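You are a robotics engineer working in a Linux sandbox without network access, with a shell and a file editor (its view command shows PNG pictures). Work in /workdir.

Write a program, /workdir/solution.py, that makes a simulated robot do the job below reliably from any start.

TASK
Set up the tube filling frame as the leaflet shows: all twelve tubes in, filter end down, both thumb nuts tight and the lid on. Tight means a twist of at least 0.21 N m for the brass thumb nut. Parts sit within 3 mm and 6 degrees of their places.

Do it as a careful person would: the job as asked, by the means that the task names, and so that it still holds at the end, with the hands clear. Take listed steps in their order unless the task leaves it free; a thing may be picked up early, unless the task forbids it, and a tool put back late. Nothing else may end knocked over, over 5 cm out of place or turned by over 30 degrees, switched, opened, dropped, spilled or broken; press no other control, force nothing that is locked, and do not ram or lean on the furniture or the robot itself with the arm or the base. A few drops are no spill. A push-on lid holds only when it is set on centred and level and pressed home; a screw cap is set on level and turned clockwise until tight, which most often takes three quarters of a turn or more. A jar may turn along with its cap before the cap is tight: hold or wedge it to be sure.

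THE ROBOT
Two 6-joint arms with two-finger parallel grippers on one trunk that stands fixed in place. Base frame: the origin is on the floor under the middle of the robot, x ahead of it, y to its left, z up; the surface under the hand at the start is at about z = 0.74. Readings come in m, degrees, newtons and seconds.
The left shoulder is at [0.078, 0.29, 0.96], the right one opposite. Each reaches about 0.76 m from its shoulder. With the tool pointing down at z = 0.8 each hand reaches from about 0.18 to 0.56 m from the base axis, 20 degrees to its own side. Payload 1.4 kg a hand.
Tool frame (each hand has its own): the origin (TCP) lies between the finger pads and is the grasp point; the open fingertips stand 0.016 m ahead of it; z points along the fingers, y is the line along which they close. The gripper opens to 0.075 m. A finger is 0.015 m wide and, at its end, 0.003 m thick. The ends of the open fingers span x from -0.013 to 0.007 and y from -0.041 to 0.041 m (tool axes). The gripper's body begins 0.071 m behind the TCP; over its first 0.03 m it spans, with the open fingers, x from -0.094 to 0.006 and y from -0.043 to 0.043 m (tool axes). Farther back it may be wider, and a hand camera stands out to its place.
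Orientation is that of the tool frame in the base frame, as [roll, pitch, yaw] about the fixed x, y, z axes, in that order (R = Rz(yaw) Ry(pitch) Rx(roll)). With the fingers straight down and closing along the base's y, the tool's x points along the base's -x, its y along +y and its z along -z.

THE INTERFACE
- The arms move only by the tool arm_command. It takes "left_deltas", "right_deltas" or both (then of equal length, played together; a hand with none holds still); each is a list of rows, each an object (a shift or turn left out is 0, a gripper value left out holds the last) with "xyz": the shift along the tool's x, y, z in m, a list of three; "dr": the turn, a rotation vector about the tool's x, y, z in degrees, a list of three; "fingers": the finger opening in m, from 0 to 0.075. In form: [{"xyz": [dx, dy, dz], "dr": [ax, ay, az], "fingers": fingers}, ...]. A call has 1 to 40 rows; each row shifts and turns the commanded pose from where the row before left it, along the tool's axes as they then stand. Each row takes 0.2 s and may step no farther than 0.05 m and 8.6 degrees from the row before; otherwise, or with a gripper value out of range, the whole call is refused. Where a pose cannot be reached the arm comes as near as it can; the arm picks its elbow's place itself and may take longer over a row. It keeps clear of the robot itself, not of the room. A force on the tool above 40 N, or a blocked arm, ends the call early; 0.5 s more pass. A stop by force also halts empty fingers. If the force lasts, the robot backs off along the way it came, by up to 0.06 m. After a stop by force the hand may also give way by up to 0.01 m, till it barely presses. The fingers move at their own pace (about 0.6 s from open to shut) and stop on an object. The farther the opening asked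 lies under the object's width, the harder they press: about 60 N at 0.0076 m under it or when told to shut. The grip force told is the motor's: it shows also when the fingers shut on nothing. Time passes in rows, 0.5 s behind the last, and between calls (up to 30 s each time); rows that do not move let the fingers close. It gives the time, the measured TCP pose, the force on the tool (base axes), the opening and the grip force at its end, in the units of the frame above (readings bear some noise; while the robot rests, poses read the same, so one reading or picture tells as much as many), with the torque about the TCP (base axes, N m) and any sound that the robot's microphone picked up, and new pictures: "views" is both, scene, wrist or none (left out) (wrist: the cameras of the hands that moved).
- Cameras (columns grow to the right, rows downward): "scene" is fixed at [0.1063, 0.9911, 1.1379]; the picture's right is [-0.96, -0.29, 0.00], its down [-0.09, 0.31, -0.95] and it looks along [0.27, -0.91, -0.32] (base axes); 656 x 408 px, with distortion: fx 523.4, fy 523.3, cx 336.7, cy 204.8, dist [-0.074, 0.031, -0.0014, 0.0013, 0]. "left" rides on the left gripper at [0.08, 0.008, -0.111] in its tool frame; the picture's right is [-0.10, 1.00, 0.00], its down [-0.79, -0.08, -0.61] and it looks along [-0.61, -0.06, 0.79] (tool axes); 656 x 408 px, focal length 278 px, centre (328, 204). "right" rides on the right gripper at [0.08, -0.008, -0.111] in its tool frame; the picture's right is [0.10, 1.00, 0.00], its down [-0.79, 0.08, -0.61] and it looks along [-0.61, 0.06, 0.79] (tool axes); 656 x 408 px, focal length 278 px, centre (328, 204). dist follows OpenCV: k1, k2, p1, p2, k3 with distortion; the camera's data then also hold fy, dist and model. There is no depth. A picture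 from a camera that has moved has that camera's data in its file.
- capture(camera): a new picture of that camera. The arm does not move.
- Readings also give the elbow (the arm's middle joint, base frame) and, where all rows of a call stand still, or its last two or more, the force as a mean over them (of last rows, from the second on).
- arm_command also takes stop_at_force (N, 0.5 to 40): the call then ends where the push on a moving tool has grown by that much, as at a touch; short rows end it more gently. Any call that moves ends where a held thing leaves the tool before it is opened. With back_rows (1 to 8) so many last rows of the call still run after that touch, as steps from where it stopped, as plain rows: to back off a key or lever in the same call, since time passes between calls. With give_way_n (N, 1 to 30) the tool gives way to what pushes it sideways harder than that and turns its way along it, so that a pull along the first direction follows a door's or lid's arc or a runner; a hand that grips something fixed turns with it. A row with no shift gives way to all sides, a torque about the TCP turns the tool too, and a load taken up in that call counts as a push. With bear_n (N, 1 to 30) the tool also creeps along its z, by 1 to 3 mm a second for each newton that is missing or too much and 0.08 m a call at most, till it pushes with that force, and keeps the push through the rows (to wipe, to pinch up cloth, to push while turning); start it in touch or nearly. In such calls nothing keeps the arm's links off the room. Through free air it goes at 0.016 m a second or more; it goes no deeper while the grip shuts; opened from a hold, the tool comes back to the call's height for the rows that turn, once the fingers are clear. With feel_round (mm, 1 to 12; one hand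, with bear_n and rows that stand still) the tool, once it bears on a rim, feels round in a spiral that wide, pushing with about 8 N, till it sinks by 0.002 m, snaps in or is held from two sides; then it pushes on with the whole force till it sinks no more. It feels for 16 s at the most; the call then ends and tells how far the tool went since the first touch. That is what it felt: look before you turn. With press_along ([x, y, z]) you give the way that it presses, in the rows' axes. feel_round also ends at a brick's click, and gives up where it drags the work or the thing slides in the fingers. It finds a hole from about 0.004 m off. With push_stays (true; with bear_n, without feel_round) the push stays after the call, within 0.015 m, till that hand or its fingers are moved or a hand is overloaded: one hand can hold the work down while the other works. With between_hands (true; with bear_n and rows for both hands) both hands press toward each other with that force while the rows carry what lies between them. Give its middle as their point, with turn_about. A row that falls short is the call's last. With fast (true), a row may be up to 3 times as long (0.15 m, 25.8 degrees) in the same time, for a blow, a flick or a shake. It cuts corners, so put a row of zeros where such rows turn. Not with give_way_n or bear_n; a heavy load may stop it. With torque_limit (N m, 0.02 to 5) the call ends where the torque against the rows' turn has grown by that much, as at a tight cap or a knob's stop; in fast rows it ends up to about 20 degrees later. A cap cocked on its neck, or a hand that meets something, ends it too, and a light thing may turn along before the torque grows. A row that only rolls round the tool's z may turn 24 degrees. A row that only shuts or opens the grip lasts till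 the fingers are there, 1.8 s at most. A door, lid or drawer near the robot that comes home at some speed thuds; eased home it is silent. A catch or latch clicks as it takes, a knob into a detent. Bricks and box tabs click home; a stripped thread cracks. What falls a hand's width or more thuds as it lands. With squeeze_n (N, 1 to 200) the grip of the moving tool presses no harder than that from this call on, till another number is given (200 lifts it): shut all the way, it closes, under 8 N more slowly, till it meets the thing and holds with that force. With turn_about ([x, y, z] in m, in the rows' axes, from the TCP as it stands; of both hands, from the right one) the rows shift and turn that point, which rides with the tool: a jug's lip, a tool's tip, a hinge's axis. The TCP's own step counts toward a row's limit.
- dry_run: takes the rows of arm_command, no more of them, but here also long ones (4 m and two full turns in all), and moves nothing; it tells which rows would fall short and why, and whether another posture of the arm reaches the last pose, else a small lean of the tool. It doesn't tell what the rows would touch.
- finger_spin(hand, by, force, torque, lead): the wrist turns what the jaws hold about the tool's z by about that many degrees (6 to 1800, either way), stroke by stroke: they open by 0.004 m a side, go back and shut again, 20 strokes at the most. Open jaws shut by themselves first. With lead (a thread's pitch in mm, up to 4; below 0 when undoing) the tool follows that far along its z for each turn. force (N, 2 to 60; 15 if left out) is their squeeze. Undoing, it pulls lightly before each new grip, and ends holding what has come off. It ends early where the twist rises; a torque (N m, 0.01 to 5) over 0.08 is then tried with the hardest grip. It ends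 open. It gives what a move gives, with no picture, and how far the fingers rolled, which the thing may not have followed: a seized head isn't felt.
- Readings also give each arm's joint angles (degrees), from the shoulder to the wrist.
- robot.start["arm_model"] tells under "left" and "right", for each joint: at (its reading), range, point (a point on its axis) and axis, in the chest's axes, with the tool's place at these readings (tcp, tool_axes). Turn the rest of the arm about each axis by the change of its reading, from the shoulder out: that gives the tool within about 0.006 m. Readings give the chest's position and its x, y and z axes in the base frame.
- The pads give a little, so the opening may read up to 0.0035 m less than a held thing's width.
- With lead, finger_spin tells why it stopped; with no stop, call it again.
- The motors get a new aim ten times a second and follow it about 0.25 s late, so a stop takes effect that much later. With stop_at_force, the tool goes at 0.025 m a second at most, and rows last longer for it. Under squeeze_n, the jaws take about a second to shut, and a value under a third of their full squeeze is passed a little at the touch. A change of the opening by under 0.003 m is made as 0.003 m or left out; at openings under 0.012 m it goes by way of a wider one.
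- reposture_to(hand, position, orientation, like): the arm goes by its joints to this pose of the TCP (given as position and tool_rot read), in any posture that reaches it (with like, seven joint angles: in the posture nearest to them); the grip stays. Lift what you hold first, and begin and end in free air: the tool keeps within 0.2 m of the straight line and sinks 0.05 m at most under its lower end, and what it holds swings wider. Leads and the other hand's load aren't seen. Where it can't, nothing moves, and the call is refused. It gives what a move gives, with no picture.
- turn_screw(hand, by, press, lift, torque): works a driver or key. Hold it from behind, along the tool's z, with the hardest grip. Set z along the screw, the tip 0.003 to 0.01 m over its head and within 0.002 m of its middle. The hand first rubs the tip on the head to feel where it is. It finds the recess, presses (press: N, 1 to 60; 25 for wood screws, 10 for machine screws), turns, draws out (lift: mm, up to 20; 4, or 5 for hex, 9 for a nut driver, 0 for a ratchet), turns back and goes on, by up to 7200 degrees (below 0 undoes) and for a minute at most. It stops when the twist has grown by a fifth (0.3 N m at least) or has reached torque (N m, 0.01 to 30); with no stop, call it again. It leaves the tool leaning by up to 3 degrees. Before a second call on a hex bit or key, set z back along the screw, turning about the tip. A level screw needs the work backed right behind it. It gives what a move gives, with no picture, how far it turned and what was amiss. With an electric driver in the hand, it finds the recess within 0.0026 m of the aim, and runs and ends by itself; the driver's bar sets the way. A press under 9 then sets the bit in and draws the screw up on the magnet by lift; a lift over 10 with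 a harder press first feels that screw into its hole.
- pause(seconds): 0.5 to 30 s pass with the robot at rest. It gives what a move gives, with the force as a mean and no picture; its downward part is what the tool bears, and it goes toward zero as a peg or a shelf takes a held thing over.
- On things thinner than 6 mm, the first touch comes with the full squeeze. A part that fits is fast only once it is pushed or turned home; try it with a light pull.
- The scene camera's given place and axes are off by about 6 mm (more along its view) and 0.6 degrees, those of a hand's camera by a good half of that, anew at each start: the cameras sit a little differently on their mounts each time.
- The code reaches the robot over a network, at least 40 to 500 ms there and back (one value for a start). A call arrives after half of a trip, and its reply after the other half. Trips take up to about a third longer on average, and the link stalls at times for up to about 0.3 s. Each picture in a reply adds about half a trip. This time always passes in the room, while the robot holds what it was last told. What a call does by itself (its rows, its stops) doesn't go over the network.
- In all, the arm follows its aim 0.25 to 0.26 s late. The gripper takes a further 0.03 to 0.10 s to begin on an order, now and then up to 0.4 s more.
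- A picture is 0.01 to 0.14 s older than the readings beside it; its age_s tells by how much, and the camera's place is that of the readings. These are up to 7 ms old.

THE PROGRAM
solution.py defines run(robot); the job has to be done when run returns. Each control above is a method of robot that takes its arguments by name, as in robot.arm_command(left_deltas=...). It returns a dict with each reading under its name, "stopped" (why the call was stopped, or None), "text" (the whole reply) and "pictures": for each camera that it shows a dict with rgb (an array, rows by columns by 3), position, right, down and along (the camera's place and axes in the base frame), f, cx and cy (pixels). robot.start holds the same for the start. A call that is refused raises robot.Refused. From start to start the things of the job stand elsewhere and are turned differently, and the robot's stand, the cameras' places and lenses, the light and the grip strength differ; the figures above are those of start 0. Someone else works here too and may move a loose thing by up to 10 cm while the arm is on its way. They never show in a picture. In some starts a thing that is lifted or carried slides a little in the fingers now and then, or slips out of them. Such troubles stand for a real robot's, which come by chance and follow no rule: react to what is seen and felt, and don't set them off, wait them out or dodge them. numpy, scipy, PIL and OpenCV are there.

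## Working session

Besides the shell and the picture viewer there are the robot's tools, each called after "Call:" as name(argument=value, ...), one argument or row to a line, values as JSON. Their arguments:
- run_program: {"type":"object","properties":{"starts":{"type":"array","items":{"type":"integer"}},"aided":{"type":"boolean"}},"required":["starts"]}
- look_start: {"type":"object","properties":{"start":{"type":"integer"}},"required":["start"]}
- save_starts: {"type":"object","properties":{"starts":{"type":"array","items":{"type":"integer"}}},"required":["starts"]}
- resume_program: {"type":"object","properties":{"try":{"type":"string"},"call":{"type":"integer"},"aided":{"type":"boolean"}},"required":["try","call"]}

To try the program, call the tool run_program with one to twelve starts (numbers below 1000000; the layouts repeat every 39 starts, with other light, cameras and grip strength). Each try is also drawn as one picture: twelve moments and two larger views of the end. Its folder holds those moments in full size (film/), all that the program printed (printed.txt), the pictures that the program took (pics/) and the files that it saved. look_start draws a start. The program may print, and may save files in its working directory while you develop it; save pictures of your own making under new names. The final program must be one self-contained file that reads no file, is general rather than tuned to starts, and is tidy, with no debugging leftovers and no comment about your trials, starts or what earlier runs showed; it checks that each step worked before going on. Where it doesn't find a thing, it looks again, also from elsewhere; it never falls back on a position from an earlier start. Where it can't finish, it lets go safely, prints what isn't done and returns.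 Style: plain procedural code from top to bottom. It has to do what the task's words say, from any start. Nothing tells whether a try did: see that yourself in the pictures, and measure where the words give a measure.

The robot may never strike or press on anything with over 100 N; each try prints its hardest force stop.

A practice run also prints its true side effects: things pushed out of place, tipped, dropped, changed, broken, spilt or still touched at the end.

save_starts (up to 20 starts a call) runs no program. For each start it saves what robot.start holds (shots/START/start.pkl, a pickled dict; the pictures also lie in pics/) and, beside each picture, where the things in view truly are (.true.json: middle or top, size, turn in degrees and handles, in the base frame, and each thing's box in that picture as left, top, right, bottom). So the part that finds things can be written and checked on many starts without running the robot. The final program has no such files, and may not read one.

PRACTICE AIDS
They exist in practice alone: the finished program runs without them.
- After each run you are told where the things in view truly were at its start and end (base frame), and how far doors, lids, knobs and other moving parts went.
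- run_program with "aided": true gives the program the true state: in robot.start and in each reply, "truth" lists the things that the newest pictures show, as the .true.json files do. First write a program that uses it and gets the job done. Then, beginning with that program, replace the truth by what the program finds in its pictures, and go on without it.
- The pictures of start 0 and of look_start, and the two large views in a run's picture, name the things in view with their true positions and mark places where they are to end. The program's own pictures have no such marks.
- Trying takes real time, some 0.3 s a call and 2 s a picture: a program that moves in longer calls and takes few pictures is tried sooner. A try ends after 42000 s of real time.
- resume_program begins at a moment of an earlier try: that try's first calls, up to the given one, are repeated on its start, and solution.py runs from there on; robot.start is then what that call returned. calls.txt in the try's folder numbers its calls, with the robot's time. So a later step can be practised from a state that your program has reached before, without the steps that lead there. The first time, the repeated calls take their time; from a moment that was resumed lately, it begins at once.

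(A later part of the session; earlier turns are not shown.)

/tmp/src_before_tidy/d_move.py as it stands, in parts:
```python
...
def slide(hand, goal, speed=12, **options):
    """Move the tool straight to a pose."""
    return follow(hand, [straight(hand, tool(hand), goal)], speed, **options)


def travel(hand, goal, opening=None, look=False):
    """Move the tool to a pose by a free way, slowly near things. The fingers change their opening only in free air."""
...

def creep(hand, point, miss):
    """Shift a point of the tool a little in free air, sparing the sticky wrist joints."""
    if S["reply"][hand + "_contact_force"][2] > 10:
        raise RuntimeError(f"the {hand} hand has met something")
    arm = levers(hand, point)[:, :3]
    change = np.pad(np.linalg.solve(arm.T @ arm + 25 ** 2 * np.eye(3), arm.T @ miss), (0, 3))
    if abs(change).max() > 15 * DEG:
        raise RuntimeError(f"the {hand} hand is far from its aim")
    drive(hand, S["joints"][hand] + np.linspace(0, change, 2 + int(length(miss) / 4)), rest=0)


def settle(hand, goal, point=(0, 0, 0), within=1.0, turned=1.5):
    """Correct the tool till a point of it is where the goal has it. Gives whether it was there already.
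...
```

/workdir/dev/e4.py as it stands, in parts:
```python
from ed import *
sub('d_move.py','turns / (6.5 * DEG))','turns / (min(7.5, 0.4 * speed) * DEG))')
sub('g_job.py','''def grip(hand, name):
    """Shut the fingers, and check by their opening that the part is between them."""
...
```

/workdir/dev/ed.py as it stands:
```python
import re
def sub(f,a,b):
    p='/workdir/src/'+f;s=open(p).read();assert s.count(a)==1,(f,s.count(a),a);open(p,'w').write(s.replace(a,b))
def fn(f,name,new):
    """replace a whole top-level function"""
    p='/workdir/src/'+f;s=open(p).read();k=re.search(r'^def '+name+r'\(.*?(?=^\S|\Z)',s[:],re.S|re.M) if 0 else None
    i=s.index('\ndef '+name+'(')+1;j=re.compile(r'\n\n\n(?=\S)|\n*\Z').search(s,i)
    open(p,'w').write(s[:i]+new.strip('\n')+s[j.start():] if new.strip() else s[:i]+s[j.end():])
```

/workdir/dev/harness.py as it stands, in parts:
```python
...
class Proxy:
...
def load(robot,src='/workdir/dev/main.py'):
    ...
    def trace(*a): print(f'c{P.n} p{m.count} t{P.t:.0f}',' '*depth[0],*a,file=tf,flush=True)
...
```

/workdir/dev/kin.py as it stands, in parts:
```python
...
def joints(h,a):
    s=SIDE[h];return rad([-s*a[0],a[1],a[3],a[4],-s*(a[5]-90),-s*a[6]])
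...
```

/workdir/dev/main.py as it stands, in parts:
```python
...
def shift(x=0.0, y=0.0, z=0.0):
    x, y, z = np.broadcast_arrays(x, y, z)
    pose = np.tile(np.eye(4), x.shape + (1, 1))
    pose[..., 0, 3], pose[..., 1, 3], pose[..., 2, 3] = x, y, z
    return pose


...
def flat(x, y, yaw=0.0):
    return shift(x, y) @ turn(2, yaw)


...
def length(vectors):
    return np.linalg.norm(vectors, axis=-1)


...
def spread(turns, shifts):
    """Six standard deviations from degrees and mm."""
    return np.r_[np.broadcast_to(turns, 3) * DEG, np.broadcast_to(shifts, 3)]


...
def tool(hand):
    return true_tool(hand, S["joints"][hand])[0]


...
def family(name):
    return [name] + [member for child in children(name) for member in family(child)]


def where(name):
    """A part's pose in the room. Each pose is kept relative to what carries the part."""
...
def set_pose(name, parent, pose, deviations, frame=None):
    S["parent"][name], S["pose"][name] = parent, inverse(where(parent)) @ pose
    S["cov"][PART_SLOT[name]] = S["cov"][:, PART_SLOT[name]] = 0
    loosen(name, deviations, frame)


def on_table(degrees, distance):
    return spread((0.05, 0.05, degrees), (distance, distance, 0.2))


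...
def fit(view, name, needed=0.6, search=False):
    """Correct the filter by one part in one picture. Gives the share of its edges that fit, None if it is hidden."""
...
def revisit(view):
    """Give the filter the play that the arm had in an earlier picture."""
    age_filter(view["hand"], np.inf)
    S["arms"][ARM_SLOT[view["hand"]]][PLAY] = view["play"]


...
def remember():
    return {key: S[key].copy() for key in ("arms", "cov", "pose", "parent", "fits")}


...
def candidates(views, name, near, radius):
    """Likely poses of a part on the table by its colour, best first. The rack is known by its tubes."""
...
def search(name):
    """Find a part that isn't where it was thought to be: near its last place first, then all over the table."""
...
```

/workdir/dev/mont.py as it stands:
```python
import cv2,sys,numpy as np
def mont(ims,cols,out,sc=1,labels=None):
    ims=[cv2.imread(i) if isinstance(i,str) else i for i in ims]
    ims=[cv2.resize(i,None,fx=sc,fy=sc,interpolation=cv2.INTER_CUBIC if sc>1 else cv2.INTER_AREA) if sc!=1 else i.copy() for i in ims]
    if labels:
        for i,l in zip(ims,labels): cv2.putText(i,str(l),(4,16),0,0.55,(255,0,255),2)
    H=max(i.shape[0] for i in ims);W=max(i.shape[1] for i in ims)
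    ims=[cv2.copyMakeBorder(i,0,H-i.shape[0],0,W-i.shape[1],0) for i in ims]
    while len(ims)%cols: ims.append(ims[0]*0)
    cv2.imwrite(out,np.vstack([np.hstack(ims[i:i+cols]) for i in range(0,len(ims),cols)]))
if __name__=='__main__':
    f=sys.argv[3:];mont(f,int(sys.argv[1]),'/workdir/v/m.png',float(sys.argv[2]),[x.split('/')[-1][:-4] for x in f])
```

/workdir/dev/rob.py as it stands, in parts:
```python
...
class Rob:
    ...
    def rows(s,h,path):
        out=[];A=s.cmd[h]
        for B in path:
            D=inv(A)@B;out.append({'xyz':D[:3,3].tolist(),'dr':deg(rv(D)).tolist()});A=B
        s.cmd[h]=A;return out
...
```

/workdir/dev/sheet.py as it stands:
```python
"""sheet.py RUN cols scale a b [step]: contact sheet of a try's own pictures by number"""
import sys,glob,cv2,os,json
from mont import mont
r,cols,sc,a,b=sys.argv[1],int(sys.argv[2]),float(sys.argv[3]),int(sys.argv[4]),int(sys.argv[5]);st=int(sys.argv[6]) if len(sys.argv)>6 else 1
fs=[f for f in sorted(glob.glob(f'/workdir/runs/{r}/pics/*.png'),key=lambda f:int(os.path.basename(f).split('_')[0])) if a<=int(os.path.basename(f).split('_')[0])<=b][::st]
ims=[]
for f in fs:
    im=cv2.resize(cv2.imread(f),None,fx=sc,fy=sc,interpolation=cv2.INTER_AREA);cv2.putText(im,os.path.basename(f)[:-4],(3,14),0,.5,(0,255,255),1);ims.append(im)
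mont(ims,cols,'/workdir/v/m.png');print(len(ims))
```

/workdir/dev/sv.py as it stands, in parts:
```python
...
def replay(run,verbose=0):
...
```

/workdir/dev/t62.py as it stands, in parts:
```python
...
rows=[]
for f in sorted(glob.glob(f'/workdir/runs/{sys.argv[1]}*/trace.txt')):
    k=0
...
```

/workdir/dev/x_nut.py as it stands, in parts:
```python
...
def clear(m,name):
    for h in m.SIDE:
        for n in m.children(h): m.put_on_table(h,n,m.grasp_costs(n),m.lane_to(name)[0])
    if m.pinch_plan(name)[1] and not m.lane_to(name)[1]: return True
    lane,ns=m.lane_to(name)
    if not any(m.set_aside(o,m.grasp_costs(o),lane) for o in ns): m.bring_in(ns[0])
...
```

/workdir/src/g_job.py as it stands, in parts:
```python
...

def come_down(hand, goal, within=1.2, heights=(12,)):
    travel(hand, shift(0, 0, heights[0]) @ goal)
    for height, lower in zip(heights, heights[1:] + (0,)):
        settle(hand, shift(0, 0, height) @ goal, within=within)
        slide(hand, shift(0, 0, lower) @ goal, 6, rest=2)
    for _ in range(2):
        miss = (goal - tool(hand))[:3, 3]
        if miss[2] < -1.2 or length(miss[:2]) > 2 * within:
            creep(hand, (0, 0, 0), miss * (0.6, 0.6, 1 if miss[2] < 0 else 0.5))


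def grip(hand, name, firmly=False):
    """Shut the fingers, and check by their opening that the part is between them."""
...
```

View /workdir/v/m.png

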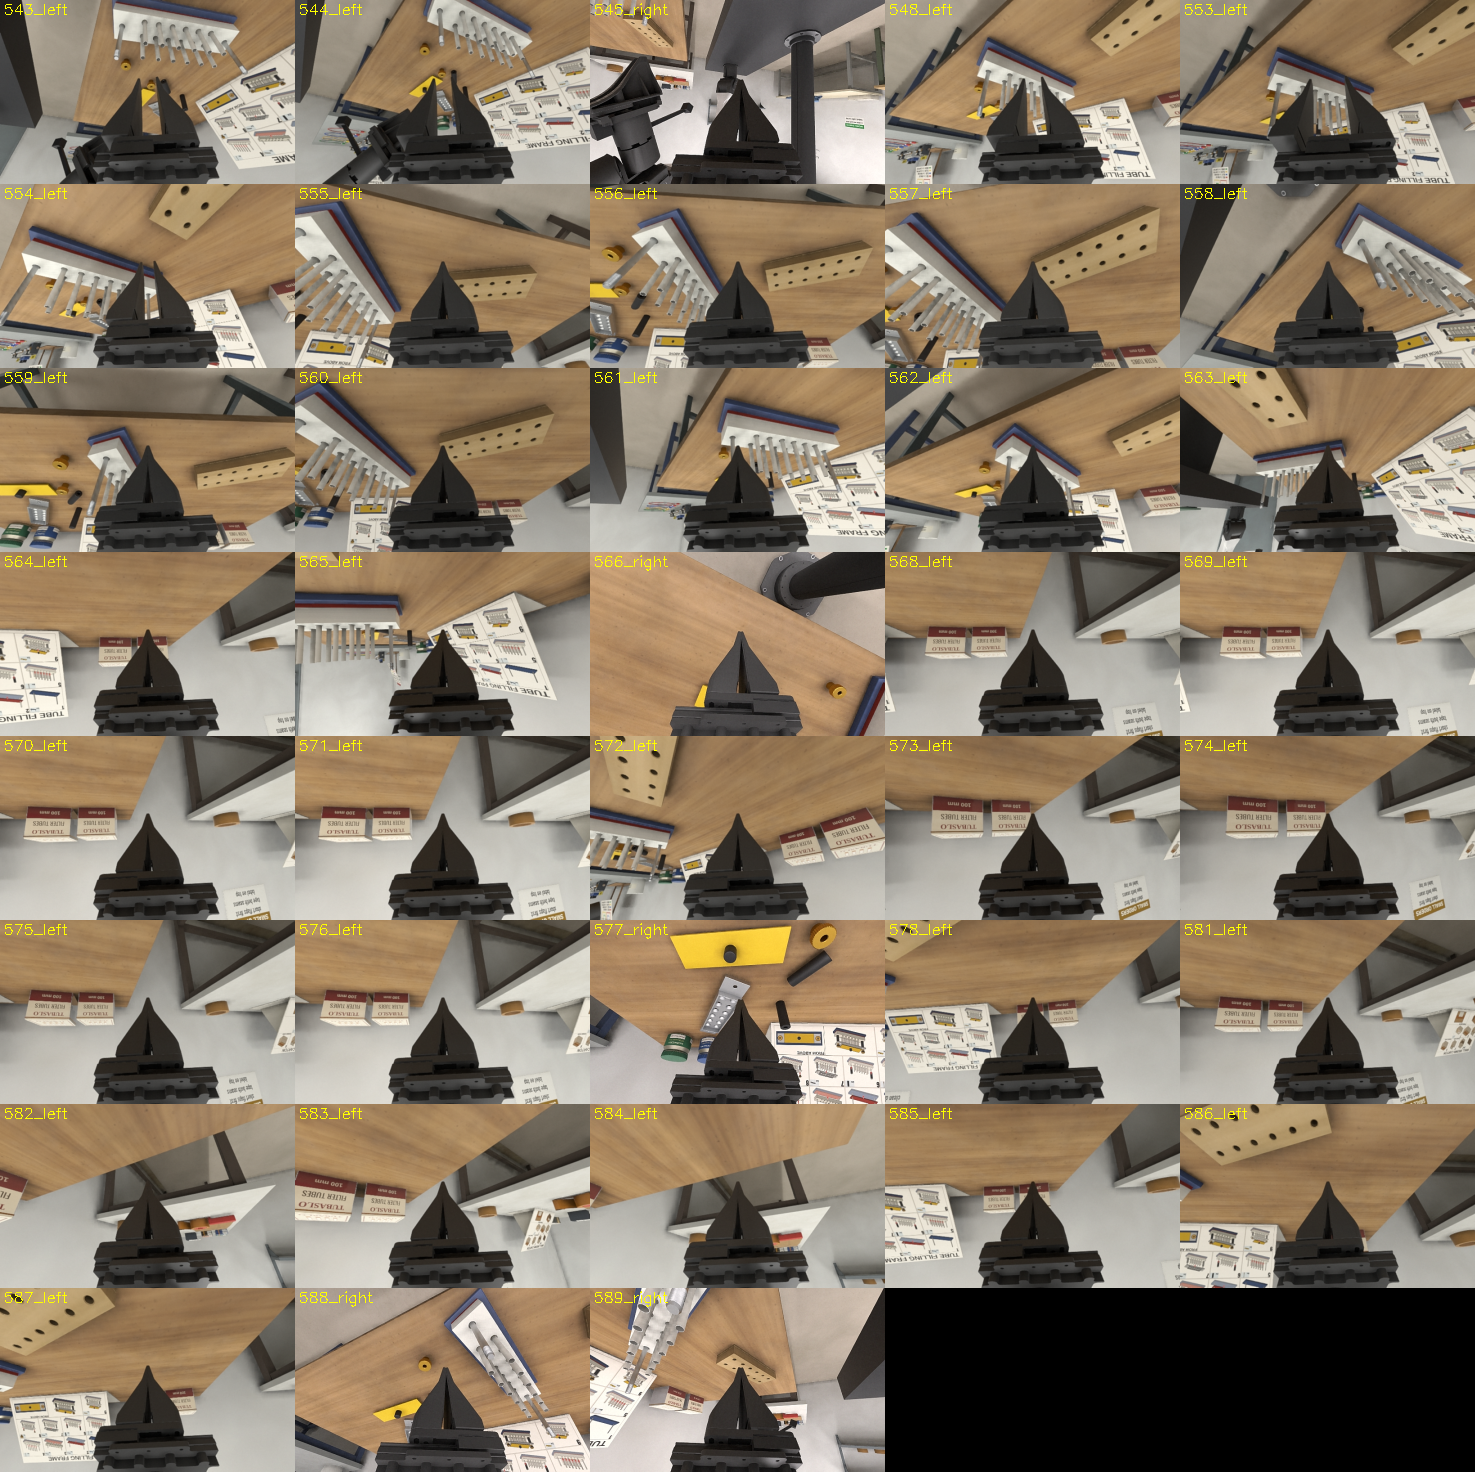

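```bash
cd /workdir/dev; export PYTHONPATH=.:$PYTHONPATH; python3 sheet.py 046_start306 4 .56 484 548
```

```text
28
```

View /workdir/v/m.png

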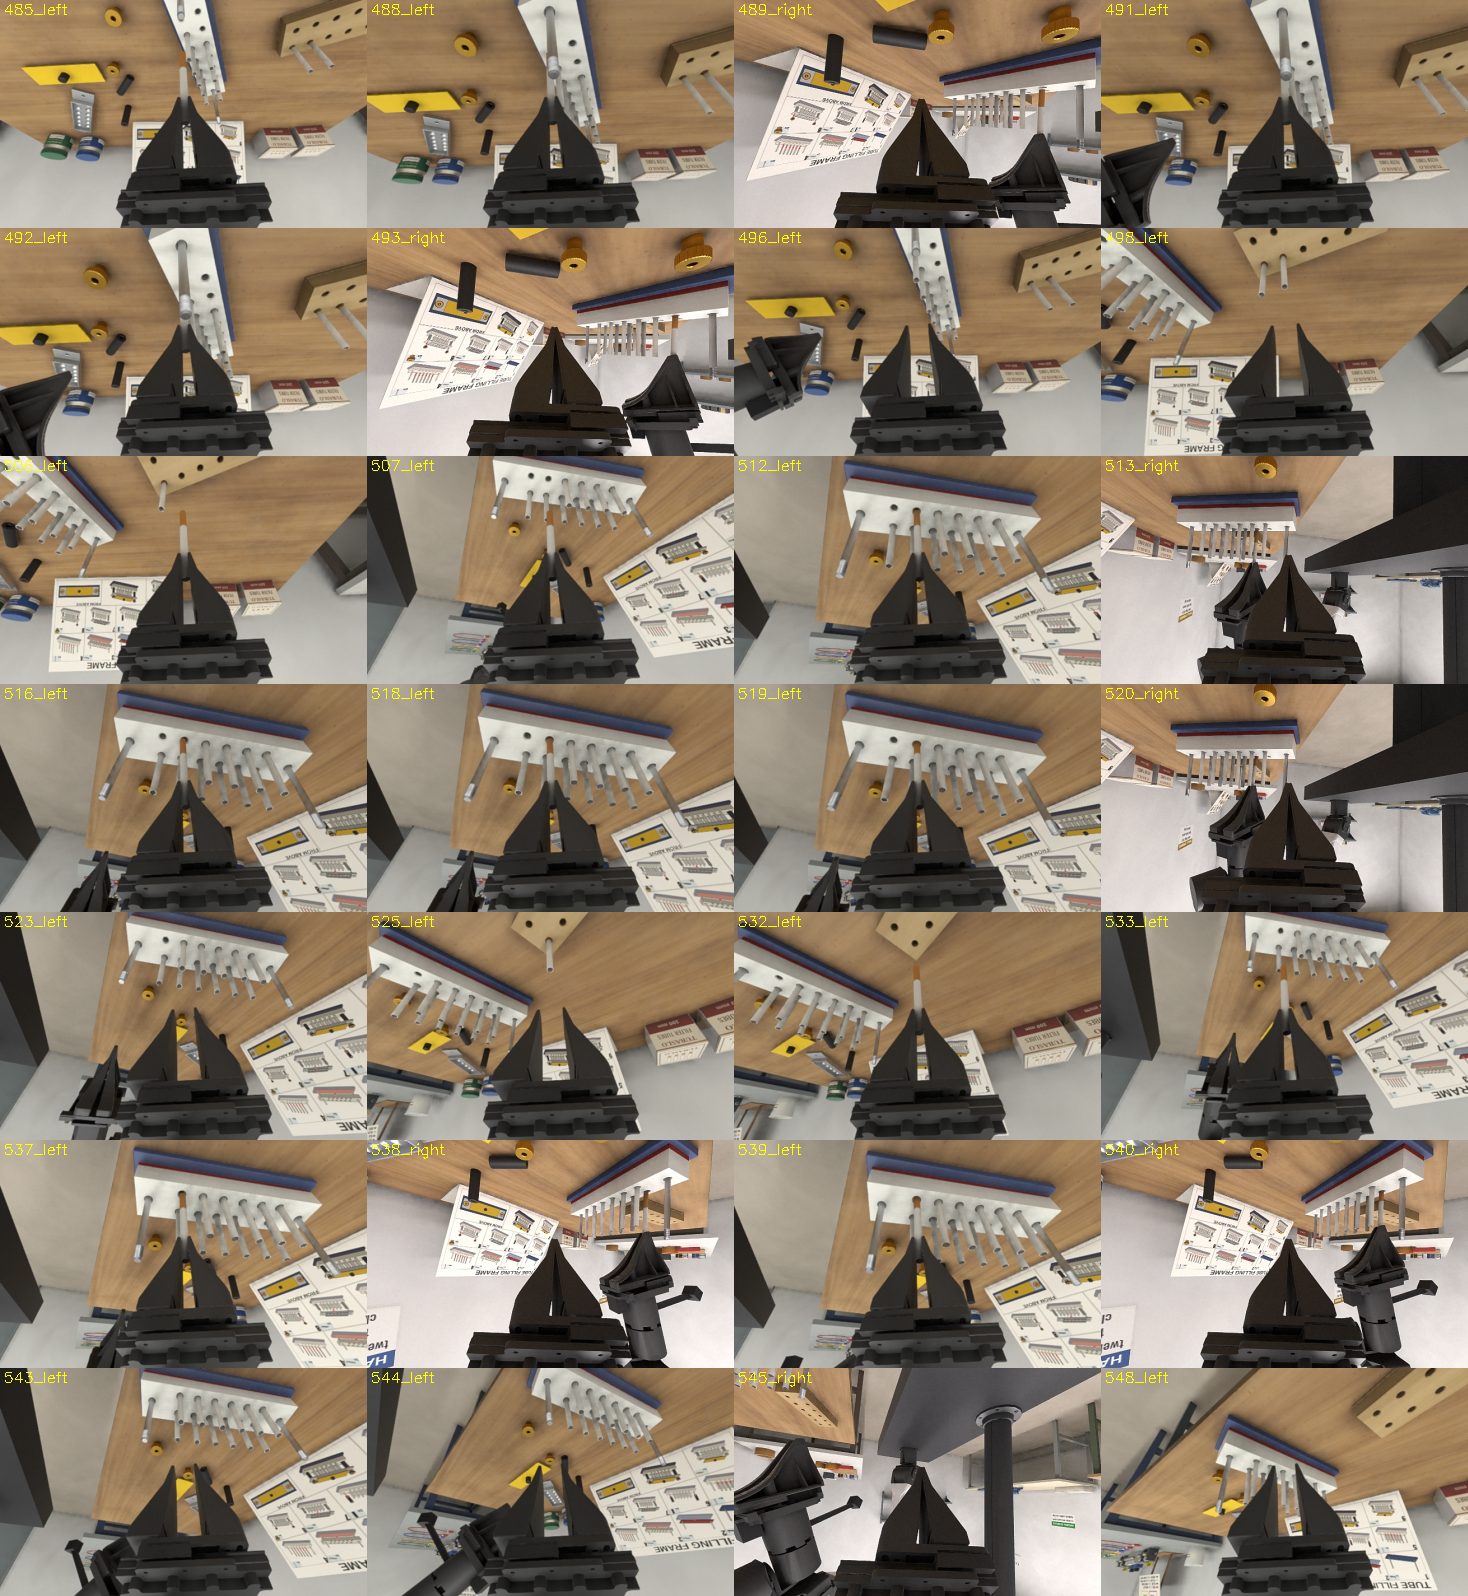

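```bash
cd /workdir/dev; export PYTHONPATH=.:$PYTHONPATH; ls ../runs/046_start306/pics/*.png | xargs -n1 basename | sort -n | head -60 | tr '\n' ' '; python3 sheet.py 046_start306 4 .56 17 100
```

```text
000_left.png 000_right.png 000_scene.png 001_left.png 003_right.png 006_left.png 008_left.png 009_left.png 011_left.png 012_left.png 014_left.png 017_right.png 018_right.png 020_right.png 021_right.png 023_right.png 024_right.png 027_left.png 035_left.png 037_left.png 045_left.png 070_left.png 077_left.png 097_left.png 100_left.png 120_left.png 121_right.png 124_left.png 133_left.png 135_left.png 139_left.png 140_right.png 145_left.png 146_left.png 148_right.png 152_left.png 153_right.png 156_left.png 157_left.png 158_right.png 162_left.png 163_left.png 170_left.png 171_left.png 172_right.png 177_left.png 178_right.png 179_left.png 180_right.png 183_left.png 185_left.png 193_left.png 194_left.png 198_left.png 199_right.png 200_left.png 201_right.png 204_left.png 206_left.png 214_left.png 14
```

View /workdir/v/m.png

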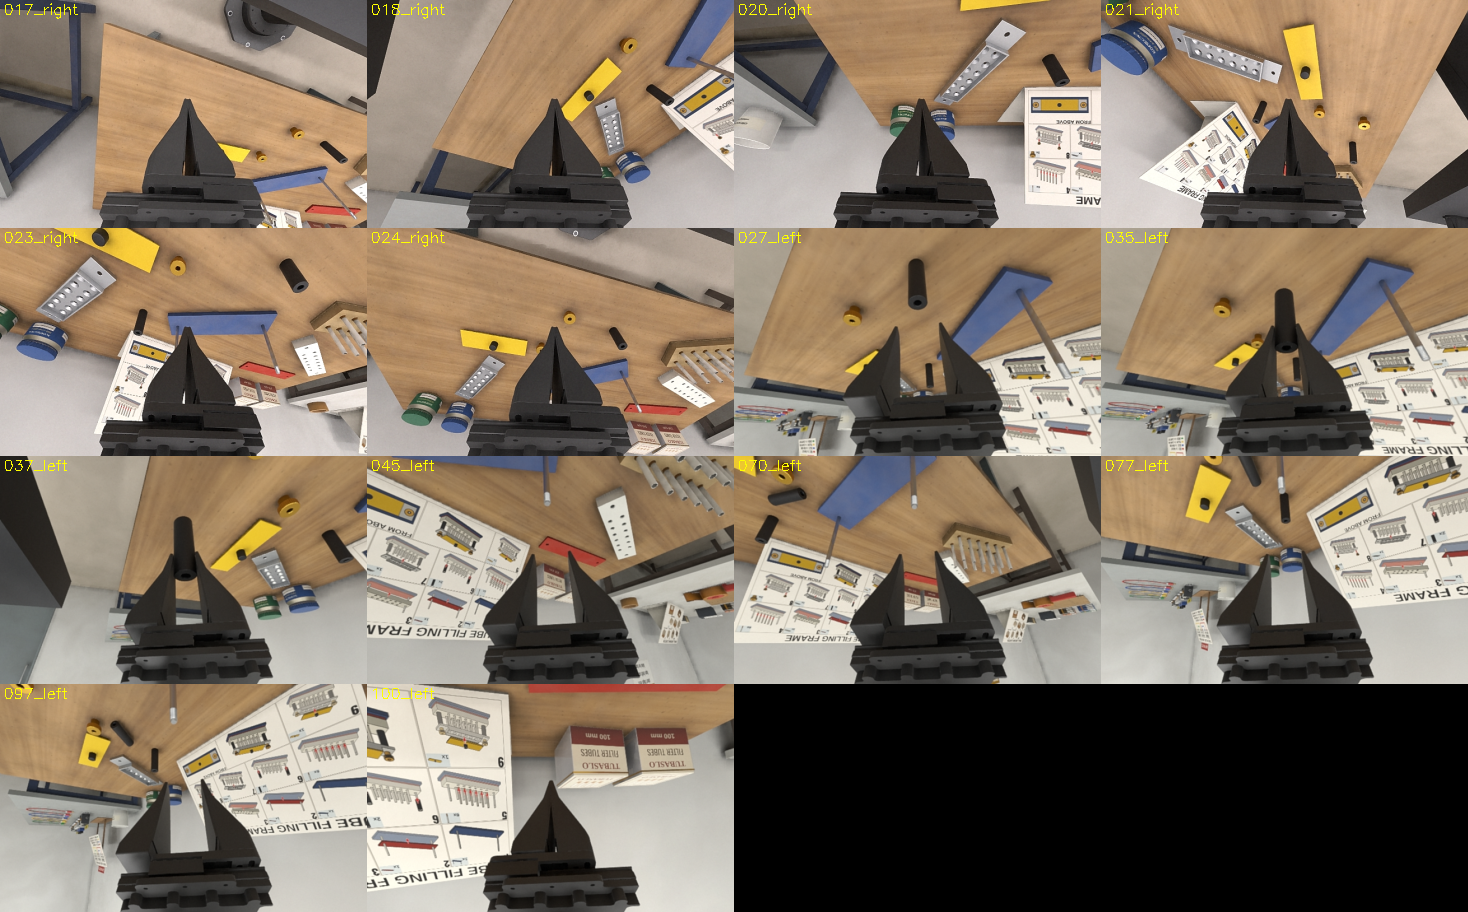

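```bash
cd /workdir/dev; export PYTHONPATH=.:$PYTHONPATH; grep -n -m12 -E "tube|rack" ../runs/045_start256/trace.txt | cut -c1-170; cat > ends.py <<'E'
"""ends.py PREFIX: the end of each try, enlarged about the frame"""
import sys,glob,cv2,numpy as np,os
from mont import mont
ims=[]
for d in sorted(glob.glob(f'/workdir/runs/{sys.argv[1]}*')):
    im=cv2.imread(sorted(glob.glob(d+'/film/*.png'))[-1]);h=cv2.cvtColor(im,cv2.COLOR_BGR2HSV).astype(int)
    blue=(abs(h[...,0]-112)<10)&(h[...,1]>90)&(h[...,2]>40);yel=(abs(h[...,0]-24)<6)&(h[...,1]>170)&(h[...,2]>130)
    red=((h[...,0]<6)|(h[...,0]>172))&(h[...,1]>130)
    k=lambda a,w,hh:cv2.blur(a.astype(np.float32),(w,hh))
    s=np.sqrt(k(blue,30,14)*k(red,30,14))*(np.roll(k(yel,80,40),50,0)+.002);y,x=np.unravel_index(s.argmax(),s.shape)
    x=np.clip(x,110,im.shape[1]-110);y=np.clip(y,105,im.shape[0]-35)
    c=cv2.resize(im[y-105:y+35,x-110:x+110],None,fx=1.7,fy=1.7,interpolation=cv2.INTER_CUBIC);cv2.putText(c,d.split('start')[-1],(3,16),0,.6,(0,0,255),2);ims.append(c)
mont(ims,4,'/workdir/v/m.png');print(im.shape)
E
python3 ends.py 046
```

```text
14:c31 p21 t121     detect ({}) rack [455.6 250.1] 130 ()
16:c31 p21 t121      see r 7 bad: rack t11 
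19:c41 p22 t141     detect ({}) rack [455.6 250.1] 130 ()
21:c41 p22 t141      see r 9 bad: rack t11 t12  held nut 2 ok [476.6 -22.   97.6]
26:c47 p24 t160   locate rack
27:c47 p24 t160    confirm rack
28:c48 p25 t163      see l 17 bad: rack t11 t12 
47:c85 p32 t258      see r 12 bad: rack t12 t3 t8 
66:c117 p37 t330      see r 10 bad: rack t11 t12 
90:c171 p44 t452     detect ({}) rack [455.6 250.7] 130 ()
92:c171 p44 t452      see l 1 bad: block rack 
122:c203 p54 t538       see r 12 bad: rack t11 t12  held pad ok [428.5 -54.4 152.6]
(400, 640, 3)
```

View /workdir/v/m.png

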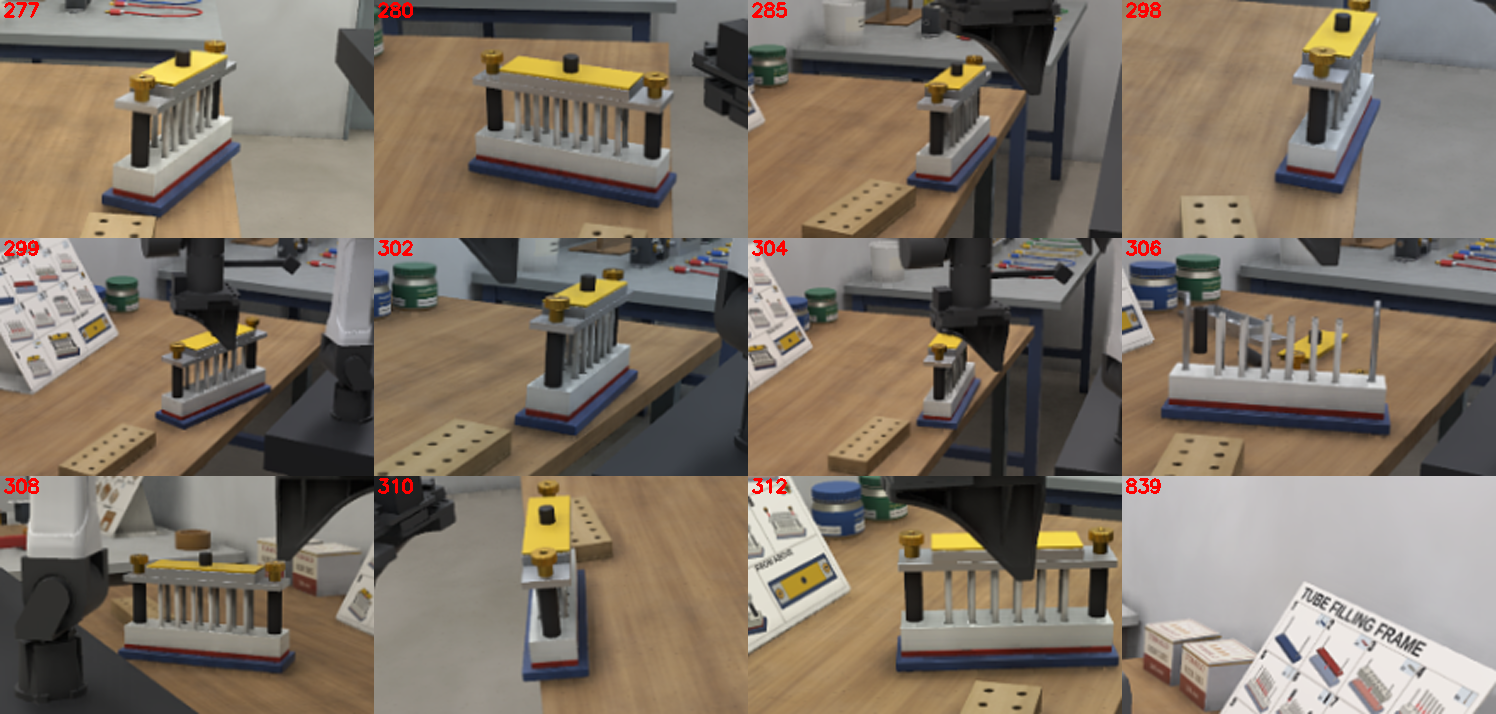

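```bash
cd /workdir/dev; export PYTHONPATH=.:$PYTHONPATH; grep -n -E "detect|rack|pick left tube|PRINT|RAISE|  = 0" ../runs/045_start256/trace.txt | sed -n '12,48p' | cut -c1-130; python3 -c "
import cv2,glob
im=cv2.imread('/workdir/runs/046_start839/film.png');cv2.imwrite('/workdir/v/m.png',im[600:])"
```

```text
88:c171 p44 t452     detect ({}) block [633.5  95.3] 130 ()
89:c171 p44 t452      = 0
90:c171 p44 t452     detect ({}) rack [455.6 250.7] 130 ()
91:c171 p44 t452      = 0
92:c171 p44 t452      see l 1 bad: block rack 
101:c181 p46 t479    RAISE stopped in row 5 (left hand): the held thing left the tool; the comman
102:c181 p46 t479   PRINT Trying again: stopped in row 5 (left hand): the he
108:c185 p48 t488    detect (,) pad [600.8 429.3] 170 ()
109:c185 p48 t488     = 0.99
122:c203 p54 t538       see r 12 bad: rack t11 t12  held pad ok [428.5 -54.4 152.6]
130:c217 p60 t558       see r 9 bad: rack t12  held pad ok [429.  -52.4 136. ]
144:c229 p65 t593      see r 9 bad: rack t12  held block ok [430.5 -58.4 185. ]
148:c237 p67 t602       see r 9 bad: rack t12  held block ok [432.4 -55.6 157.6]
153:c241 p70 t609       see r 9 bad: rack t12  held block ok [429.2 -52.8 138.9]
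159:c244 p71 t618   pick left tube 9 (<-0,-3,89>,<-0,-3,89>)
160:c246 p72 t626    detect ({}) rack [455.7 250.5] 130 ()
161:c246 p72 t626     = 0.94
163:c246 p72 t626   pick left tube 9 (<-0,-3,89>,<-0,-3,89>)
204:c308 p93 t723   pick left tube 11 (<-0,-3,89>,<-0,-3,89>)
224:c327 p101 t769   pick left tube 7 (<1,-3,89>,<1,-3,89>)
253:c361 p114 t832   pick left tube 5 (<-0,-2,89>,<-0,-2,89>)
293:c419 p134 t922   pick left tube 3 (<-0,-2,89>,<-0,-2,89>)
331:c466 p152 t1010   pick left tube 1 (<-0,-2,89>,<-0,-2,89>)
353:c498 p162 t1070   pick left tube 12 (<-0,-2,89>,<-0,-2,89>)
383:c535 p176 t1139   pick left tube 10 (<-0,-2,89>,<-0,-2,89>)
406:c570 p187 t1200   pick left tube 8 (<-0,-2,89>,<-0,-2,89>)
426:c593 p195 t1257   pick left tube 6 (<-0,-2,89>,<-0,-2,89>)
457:c633 p210 t1328   pick left tube 4 (<-0,-2,89>,<-0,-2,89>)
479:c661 p220 t1389   pick left tube 2 (<0,-2,89>,<0,-2,89>)
547:c758 p249 t1614     detect ({}) tray [ 646.3 -287.3] 130 ()
548:c758 p249 t1614      = 0
552:c759 p250 t1618       detect ({}) tray [ 646.3 -287.3] 130 ()
553:c759 p250 t1618        = 0
555:c760 p251 t1620       detect ({}) tray [ 646.3 -287.3] 130 ()
556:c760 p251 t1620        = 0
562:c762 p253 t1625       detect (,) tray [ 646.3 -287.3] 170 ()
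563:c762 p253 t1625        = 0.92
```

View /workdir/v/m.png

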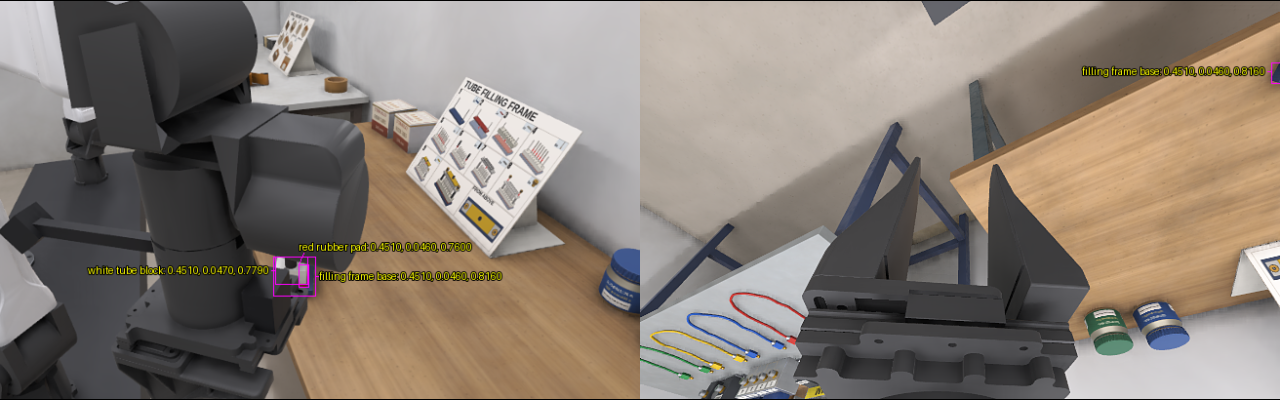

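```bash
cd /workdir/dev; export PYTHONPATH=.:$PYTHONPATH; cat sv.py; n=$(ls ../runs/046_start839/pics/*.png | xargs -n1 basename | cut -d_ -f1 | sort -n | tail -1); python3 sheet.py 046_start839 2 1 $((n-6)) $n
```

```text
"""replay the survey of runs from their snaps: sv.py RUN.. (one run: overlays)"""
import sys,build,types
from dbg import *
def replay(run,verbose=0):
    loadstate(run,'snap/004.pkl');ds=[pickle.load(open(f'/workdir/runs/{run}/snap/{n:03d}.pkl','rb')) for n in range(4,17)]
    rgb=lambda n:cv2.imread(f'/workdir/runs/{run}/snap/{n:03d}.png')[...,::-1]
    loadstate(run,'snap/005.pkl');m.S['inland']=None;m.S['wood']={};m.S.setdefault('doubted',set())
    it=iter(range(5,17))
    def travel(hand,goal,opening=None,look=False):
        n=next(it);d=ds[n-4];m.S['joints']=dict(d['S']['joints']);m.S['opening']=dict(d['S']['opening']);v=m.make_view(d['hand'],dict(d['pic'],rgb=rgb(n)));VS.append(v);return v
    VS=[];m.travel=travel;m.park=lambda h:0;m.set_fingers=lambda *a,**k:None
    m.S['robot']=types.SimpleNamespace(start=dict(pictures=dict(left=None,right=None)))
    mv,ft=m.make_view,m.fit
    m.make_view=lambda h,p:None if p is None else mv(h,p);m.fit=lambda v,*a,**k:None if v is None else ft(v,*a,**k)
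    t=time.time();m.survey();m.make_view,m.fit=mv,ft
    import harness
    err=[]
    for tr in ds[-1]['truth'] or []:
        k=harness.TRUE.get(tr['name'])
        if k in('base','pad','block','rack') and k in m.S['pose']: err.append(f"{k} {planar(k)[:2]-1000*np.array(tr['centre'][:2])}")
    print(run,f'{time.time()-t:.0f}s','missing',m.missing(),'rack',planar('rack') if 'rack' in m.S['pose'] else None,*err,flush=True);return VS
if __name__=='__main__':
    for run in sys.argv[1:]: VS=replay(run)
    if len(sys.argv)==2: mont([overlay(v) for v in VS[:6]],2,'/workdir/v/m.png')
4
```

View /workdir/v/m.png

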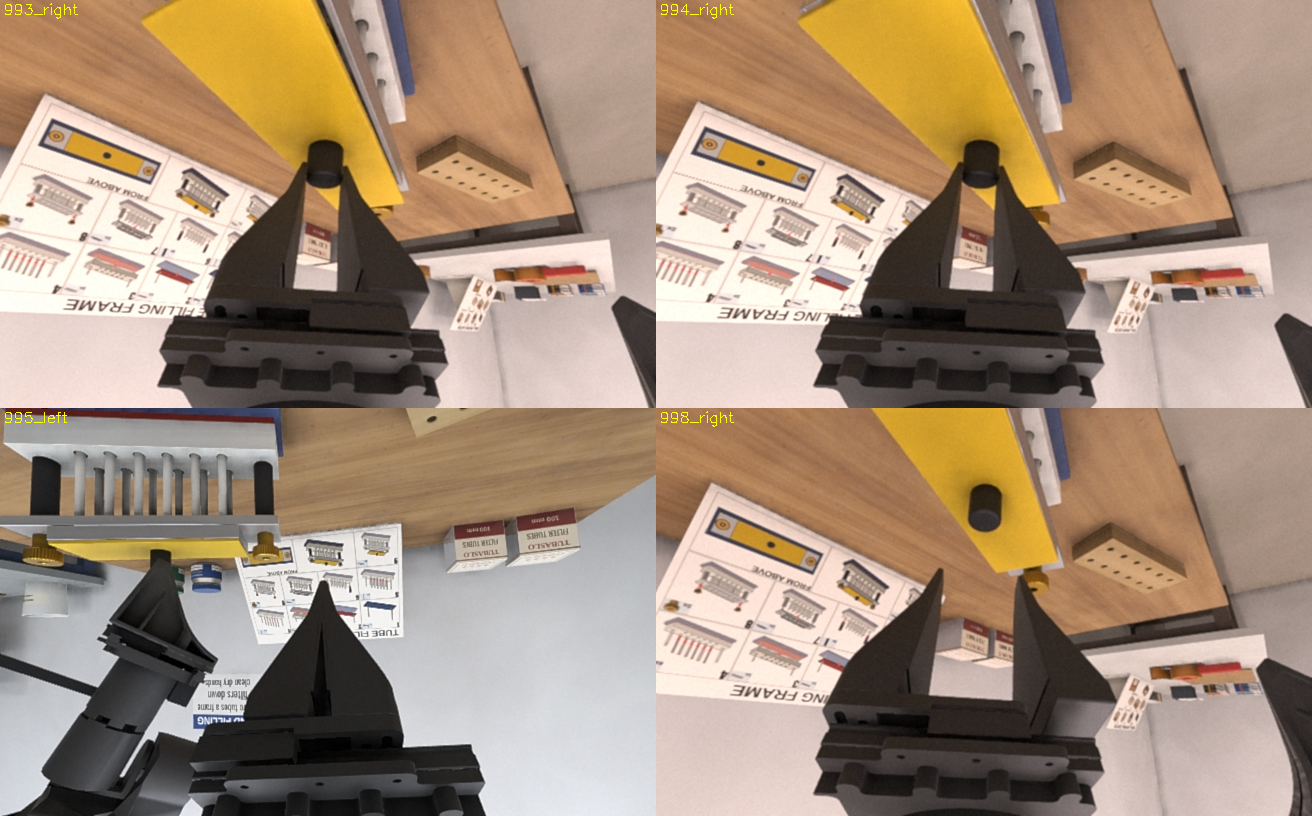

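```bash
cd /workdir/dev; export PYTHONPATH=.:$PYTHONPATH; python3 - <<'E'
from ed import *
fn('g_job.py','come_down','''
def come_down(hand, goal, within=1.2, heights=(12,)):
    """Go down to a pose by stages. A touch within the last few mm counts as being there."""
    travel(hand, shift(0, 0, heights[0]) @ goal)
    for height, lower in zip(heights, heights[1:] + (0,)):
        settle(hand, shift(0, 0, height) @ goal, within=within)
        slide(hand, shift(0, 0, lower) @ goal, 6, rest=2)
    for _ in range(2):
        miss = (goal - tool(hand))[:3, 3]
        if (miss[2] < -1.2 or length(miss[:2]) > 2 * within) and not (touches(hand) and length(miss) < 4.5):
            creep(hand, (0, 0, 0), miss * (0.6, 0.6, 1 if miss[2] < 0 else 0.5))
''')
sub('d_move.py','''def creep(hand, point, miss):
    """Shift a point of the tool a little in free air, sparing the sticky wrist joints."""
    if S["reply"][hand + "_contact_force"][2] > 10:
''','''def touches(hand):
    return S["reply"][hand + "_contact_force"][2] > 10


def creep(hand, point, miss):
    """Shift a point of the tool a little in free air, sparing the sticky wrist joints."""
    if touches(hand):
''')
E
cat > t82.py <<'E'
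"""rack candidates' margins in the survey"""
import sys,sv,io,contextlib
from dbg import *
od=m.detect;out=[]
def detect(views,name,*a,**k):
    if name!='rack': return od(views,name,*a,**k)
    S=m.S;b=m.remember();rs=S['random'].bit_generator.state
    if name not in S['pose']:
        m.set_pose(name,None,m.flat(-2000,0),m.on_table(1,1))
        for t,(x,y) in zip(m.TUBES,m.RACK_HOLES): m.set_pose(t,name,m.where(name)@m.shift(x,y,6),m.spread((.3,.3,1),.3))
    prep=m.remember();rows=[]
    for pose in m.candidates(views,name,(520,50),720):
        m.set_pose(name,None,pose,m.on_table(3,4));sh={n:[] for n in m.family(name)}
        for v in sorted(views,key=lambda v:m.length(v['camera'][:3,3]-pose[:3,3])):
            m.revisit(v)
            for n in m.family(name)[::-1]:
                s=m.fit(v,n)
                if s is not None: sh[n].append(s)
        al=[s for v in sh.values() for s in v];per=sorted(np.mean(v) for n,v in sh.items() if v and n!='rack')
        rows.append((np.mean(al or [0]),np.mean(per[:2] or [0]),np.mean(sh['rack'] or [0]),m.where(name)[:2,3]))
        S.update({k:v.copy() for k,v in prep.items()})
    rows.sort(key=lambda r:-r[0]);out.append(' | '.join(f'{a:.2f} {b:.2f} {c:.2f} d{m.length(p-rows[0][3]):.0f}' for a,b,c,p in rows[:3]))
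    S.update(b);S['random'].bit_generator.state=rs;return od(views,name,*a,**k)
m.detect=detect
for r in sys.argv[1:]:
    out.clear()
    with contextlib.redirect_stdout(io.StringIO()): sv.replay(r)
    print(r[9:],*out,flush=True)
E
python3 -c "import build"; cd ../runs; A=$(ls -d 040* 045*); B=$(ls -d 041* 043* 044*); cd ../dev; (python3 t82.py $A > /tmp/rk_a.txt 2>&1 &) ; timeout 570 python3 t82.py $B > /tmp/rk_b.txt 2>&1; cat /tmp/rk_?.txt
```

```text
195 0.89 0.82 0.90 d0 | 0.74 0.00 0.48 d33 | 0.74 0.24 0.46 d33
196 0.92 0.89 0.91 d0 | 0.78 0.00 0.63 d32 | 0.71 0.24 0.47 d33
197 0.88 0.80 0.97 d0 | 0.75 0.01 0.58 d31 | 0.68 0.21 0.34 d33
200 0.94 0.88 0.99 d0 | 0.94 0.88 0.99 d24 | 0.91 0.77 0.99 d10
201 0.90 0.86 0.91 d0 | 0.74 0.01 0.52 d31 | 0.74 0.22 0.46 d32
203 0.89 0.84 0.95 d0 | 0.73 0.06 0.47 d32 | 0.70 0.10 0.50 d32
204 0.85 0.70 0.91 d0 | 0.85 0.71 0.90 d10 | 0.70 0.09 0.58 d32
206 0.94 0.89 0.97 d0 | 0.79 0.04 0.55 d32 | 0.79 0.02 0.56 d32
208 0.90 0.81 0.96 d0 | 0.73 0.00 0.53 d32 | 0.63 0.41 0.73 d12
210 0.94 0.91 0.96 d0 | 0.79 0.05 0.59 d32 | 0.74 0.11 0.51 d32
212 0.91 0.86 0.91 d0 | 0.83 0.09 0.58 d32 | 0.77 0.00 0.53 d64
213 0.91 0.83 0.90 d0 | 0.76 0.00 0.52 d32 | 0.70 0.11 0.43 d32
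237 0.92 0.86 0.96 d0 | 0.85 0.72 0.85 d11 | 0.77 0.00 0.47 d32
241 0.90 0.86 0.89 d0 | 0.74 0.01 0.51 d32 | 0.74 0.28 0.47 d32
244 0.88 0.80 0.95 d0 | 0.72 0.00 0.52 d32 | 0.71 0.21 0.52 d32
248 0.90 0.82 0.97 d0 | 0.73 0.02 0.45 d33 | 0.67 0.20 0.46 d32
250 0.91 0.85 0.95 d0 | 0.91 0.85 0.96 d10 | 0.77 0.01 0.53 d43
256 0.89 0.86 0.89 d0 | 0.89 0.86 0.88 d1 | 0.73 0.23 0.63 d32
214 0.76 0.67 0.74 d0 | 0.74 0.08 0.53 d29 | 0.73 0.08 0.52 d31
215 0.87 0.76 0.97 d0 | 0.74 0.00 0.66 d32 | 0.65 0.00 0.64 d64
216 0.86 0.67 0.89 d0 | 0.71 0.02 0.44 d32 | 0.66 0.03 0.43 d32
218 0.89 0.85 0.94 d0 | 0.73 0.30 0.55 d32 | 0.71 0.06 0.51 d32
219 0.92 0.88 0.90 d0 | 0.92 0.89 0.90 d11 | 0.76 0.08 0.48 d43
222 0.90 0.83 0.92 d0 | 0.89 0.81 0.91 d11 | 0.71 0.24 0.57 d32
223 0.91 0.84 0.97 d0 | 0.91 0.83 0.97 d10 | 0.72 0.07 0.53 d42
225 0.94 0.90 0.97 d0 | 0.80 0.03 0.50 d32 | 0.71 0.05 0.46 d33
227 0.92 0.86 0.97 d0 | 0.91 0.83 0.97 d10 | 0.78 0.00 0.49 d32
229 0.85 0.72 0.86 d0 | 0.77 0.29 0.45 d32 | 0.71 0.00 0.57 d64
231 0.91 0.86 0.94 d0 | 0.74 0.03 0.66 d31 | 0.70 0.26 0.57 d32
233 0.90 0.85 0.95 d0 | 0.76 0.15 0.57 d32 | 0.71 0.09 0.51 d32
449 0.91 0.81 0.97 d0 | 0.77 0.00 0.59 d32 | 0.69 0.00 0.68 d64
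488 0.88 0.75 0.93 d0 | 0.75 0.00 0.55 d31 | 0.63 0.12 0.47 d33
527 0.84 0.71 0.93 d0 | 0.71 0.00 0.66 d32 | 0.64 0.09 0.50 d32
566 0.84 0.70 0.77 d0 | 0.76 0.00 0.49 d30 | 0.68 0.00 0.61 d59
605 0.90 0.82 0.94 d0 | 0.76 0.00 0.55 d34 | 0.67 0.00 0.62 d65
644 0.87 0.74 0.96 d0 | 0.70 0.00 0.58 d31 | 0.65 0.07 0.50 d33
683 0.90 0.77 0.96 d0 | 0.78 0.00 0.59 d31 | 0.69 0.00 0.59 d64
```

```bash
cd /workdir/runs; python3 - <<'E'
import glob,re,pickle,numpy as np,sys
sys.path.insert(0,'/workdir/dev')
for f in sorted(glob.glob('0[34]*/trace.txt')):
    if f<'035': continue
    L=open(f).read().split('\n');out=[]
    for i,l in enumerate(L):
        k=re.search(r'p(\d+) t\d+ +detect \S+ ([a-z]+ ?\d?) \[\s*([-\d.]+)\s+([-\d.]+)\s*\]',l)
        if k and not L[i+1].endswith('= 0'):
            n=k.group(2).strip();p=int(k.group(1))
            ctx=[x for x in L[max(0,i-25):i] if re.search(r'RAISE|^\S+ \S+ \S+ +(pick|tow|let_go) ',x)][-1:]
            try:
                S=pickle.load(open(f[:-9]+f'snap/{p+1:03d}.pkl','rb'))['S'];d=np.linalg.norm(S['pose'][n][:2,3]-[float(k.group(3)),float(k.group(4))])
            except Exception as e: d=-1
            c=re.sub(r'^\S+ \S+ \S+ +','',ctx[0])[:24] if ctx else ''
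            if 'tow' not in c and 'stopped' not in c: out.append(f'{n} {d:.0f} <{c}>')
    if out and not f.startswith(('043','044','042')): print(f[:-10],'; '.join(out)[:150])
E
```

```text
045_start256 rack 32 <pick left tube 9 (<-0,-3>
045_start268 lid 50 <pick right lid (<5,1,30>>
045_start270 nut 1 91 <pick right nut 1 (<-3,-2>
045_start722 rack 369 <RAISE the rack is nowher>
```

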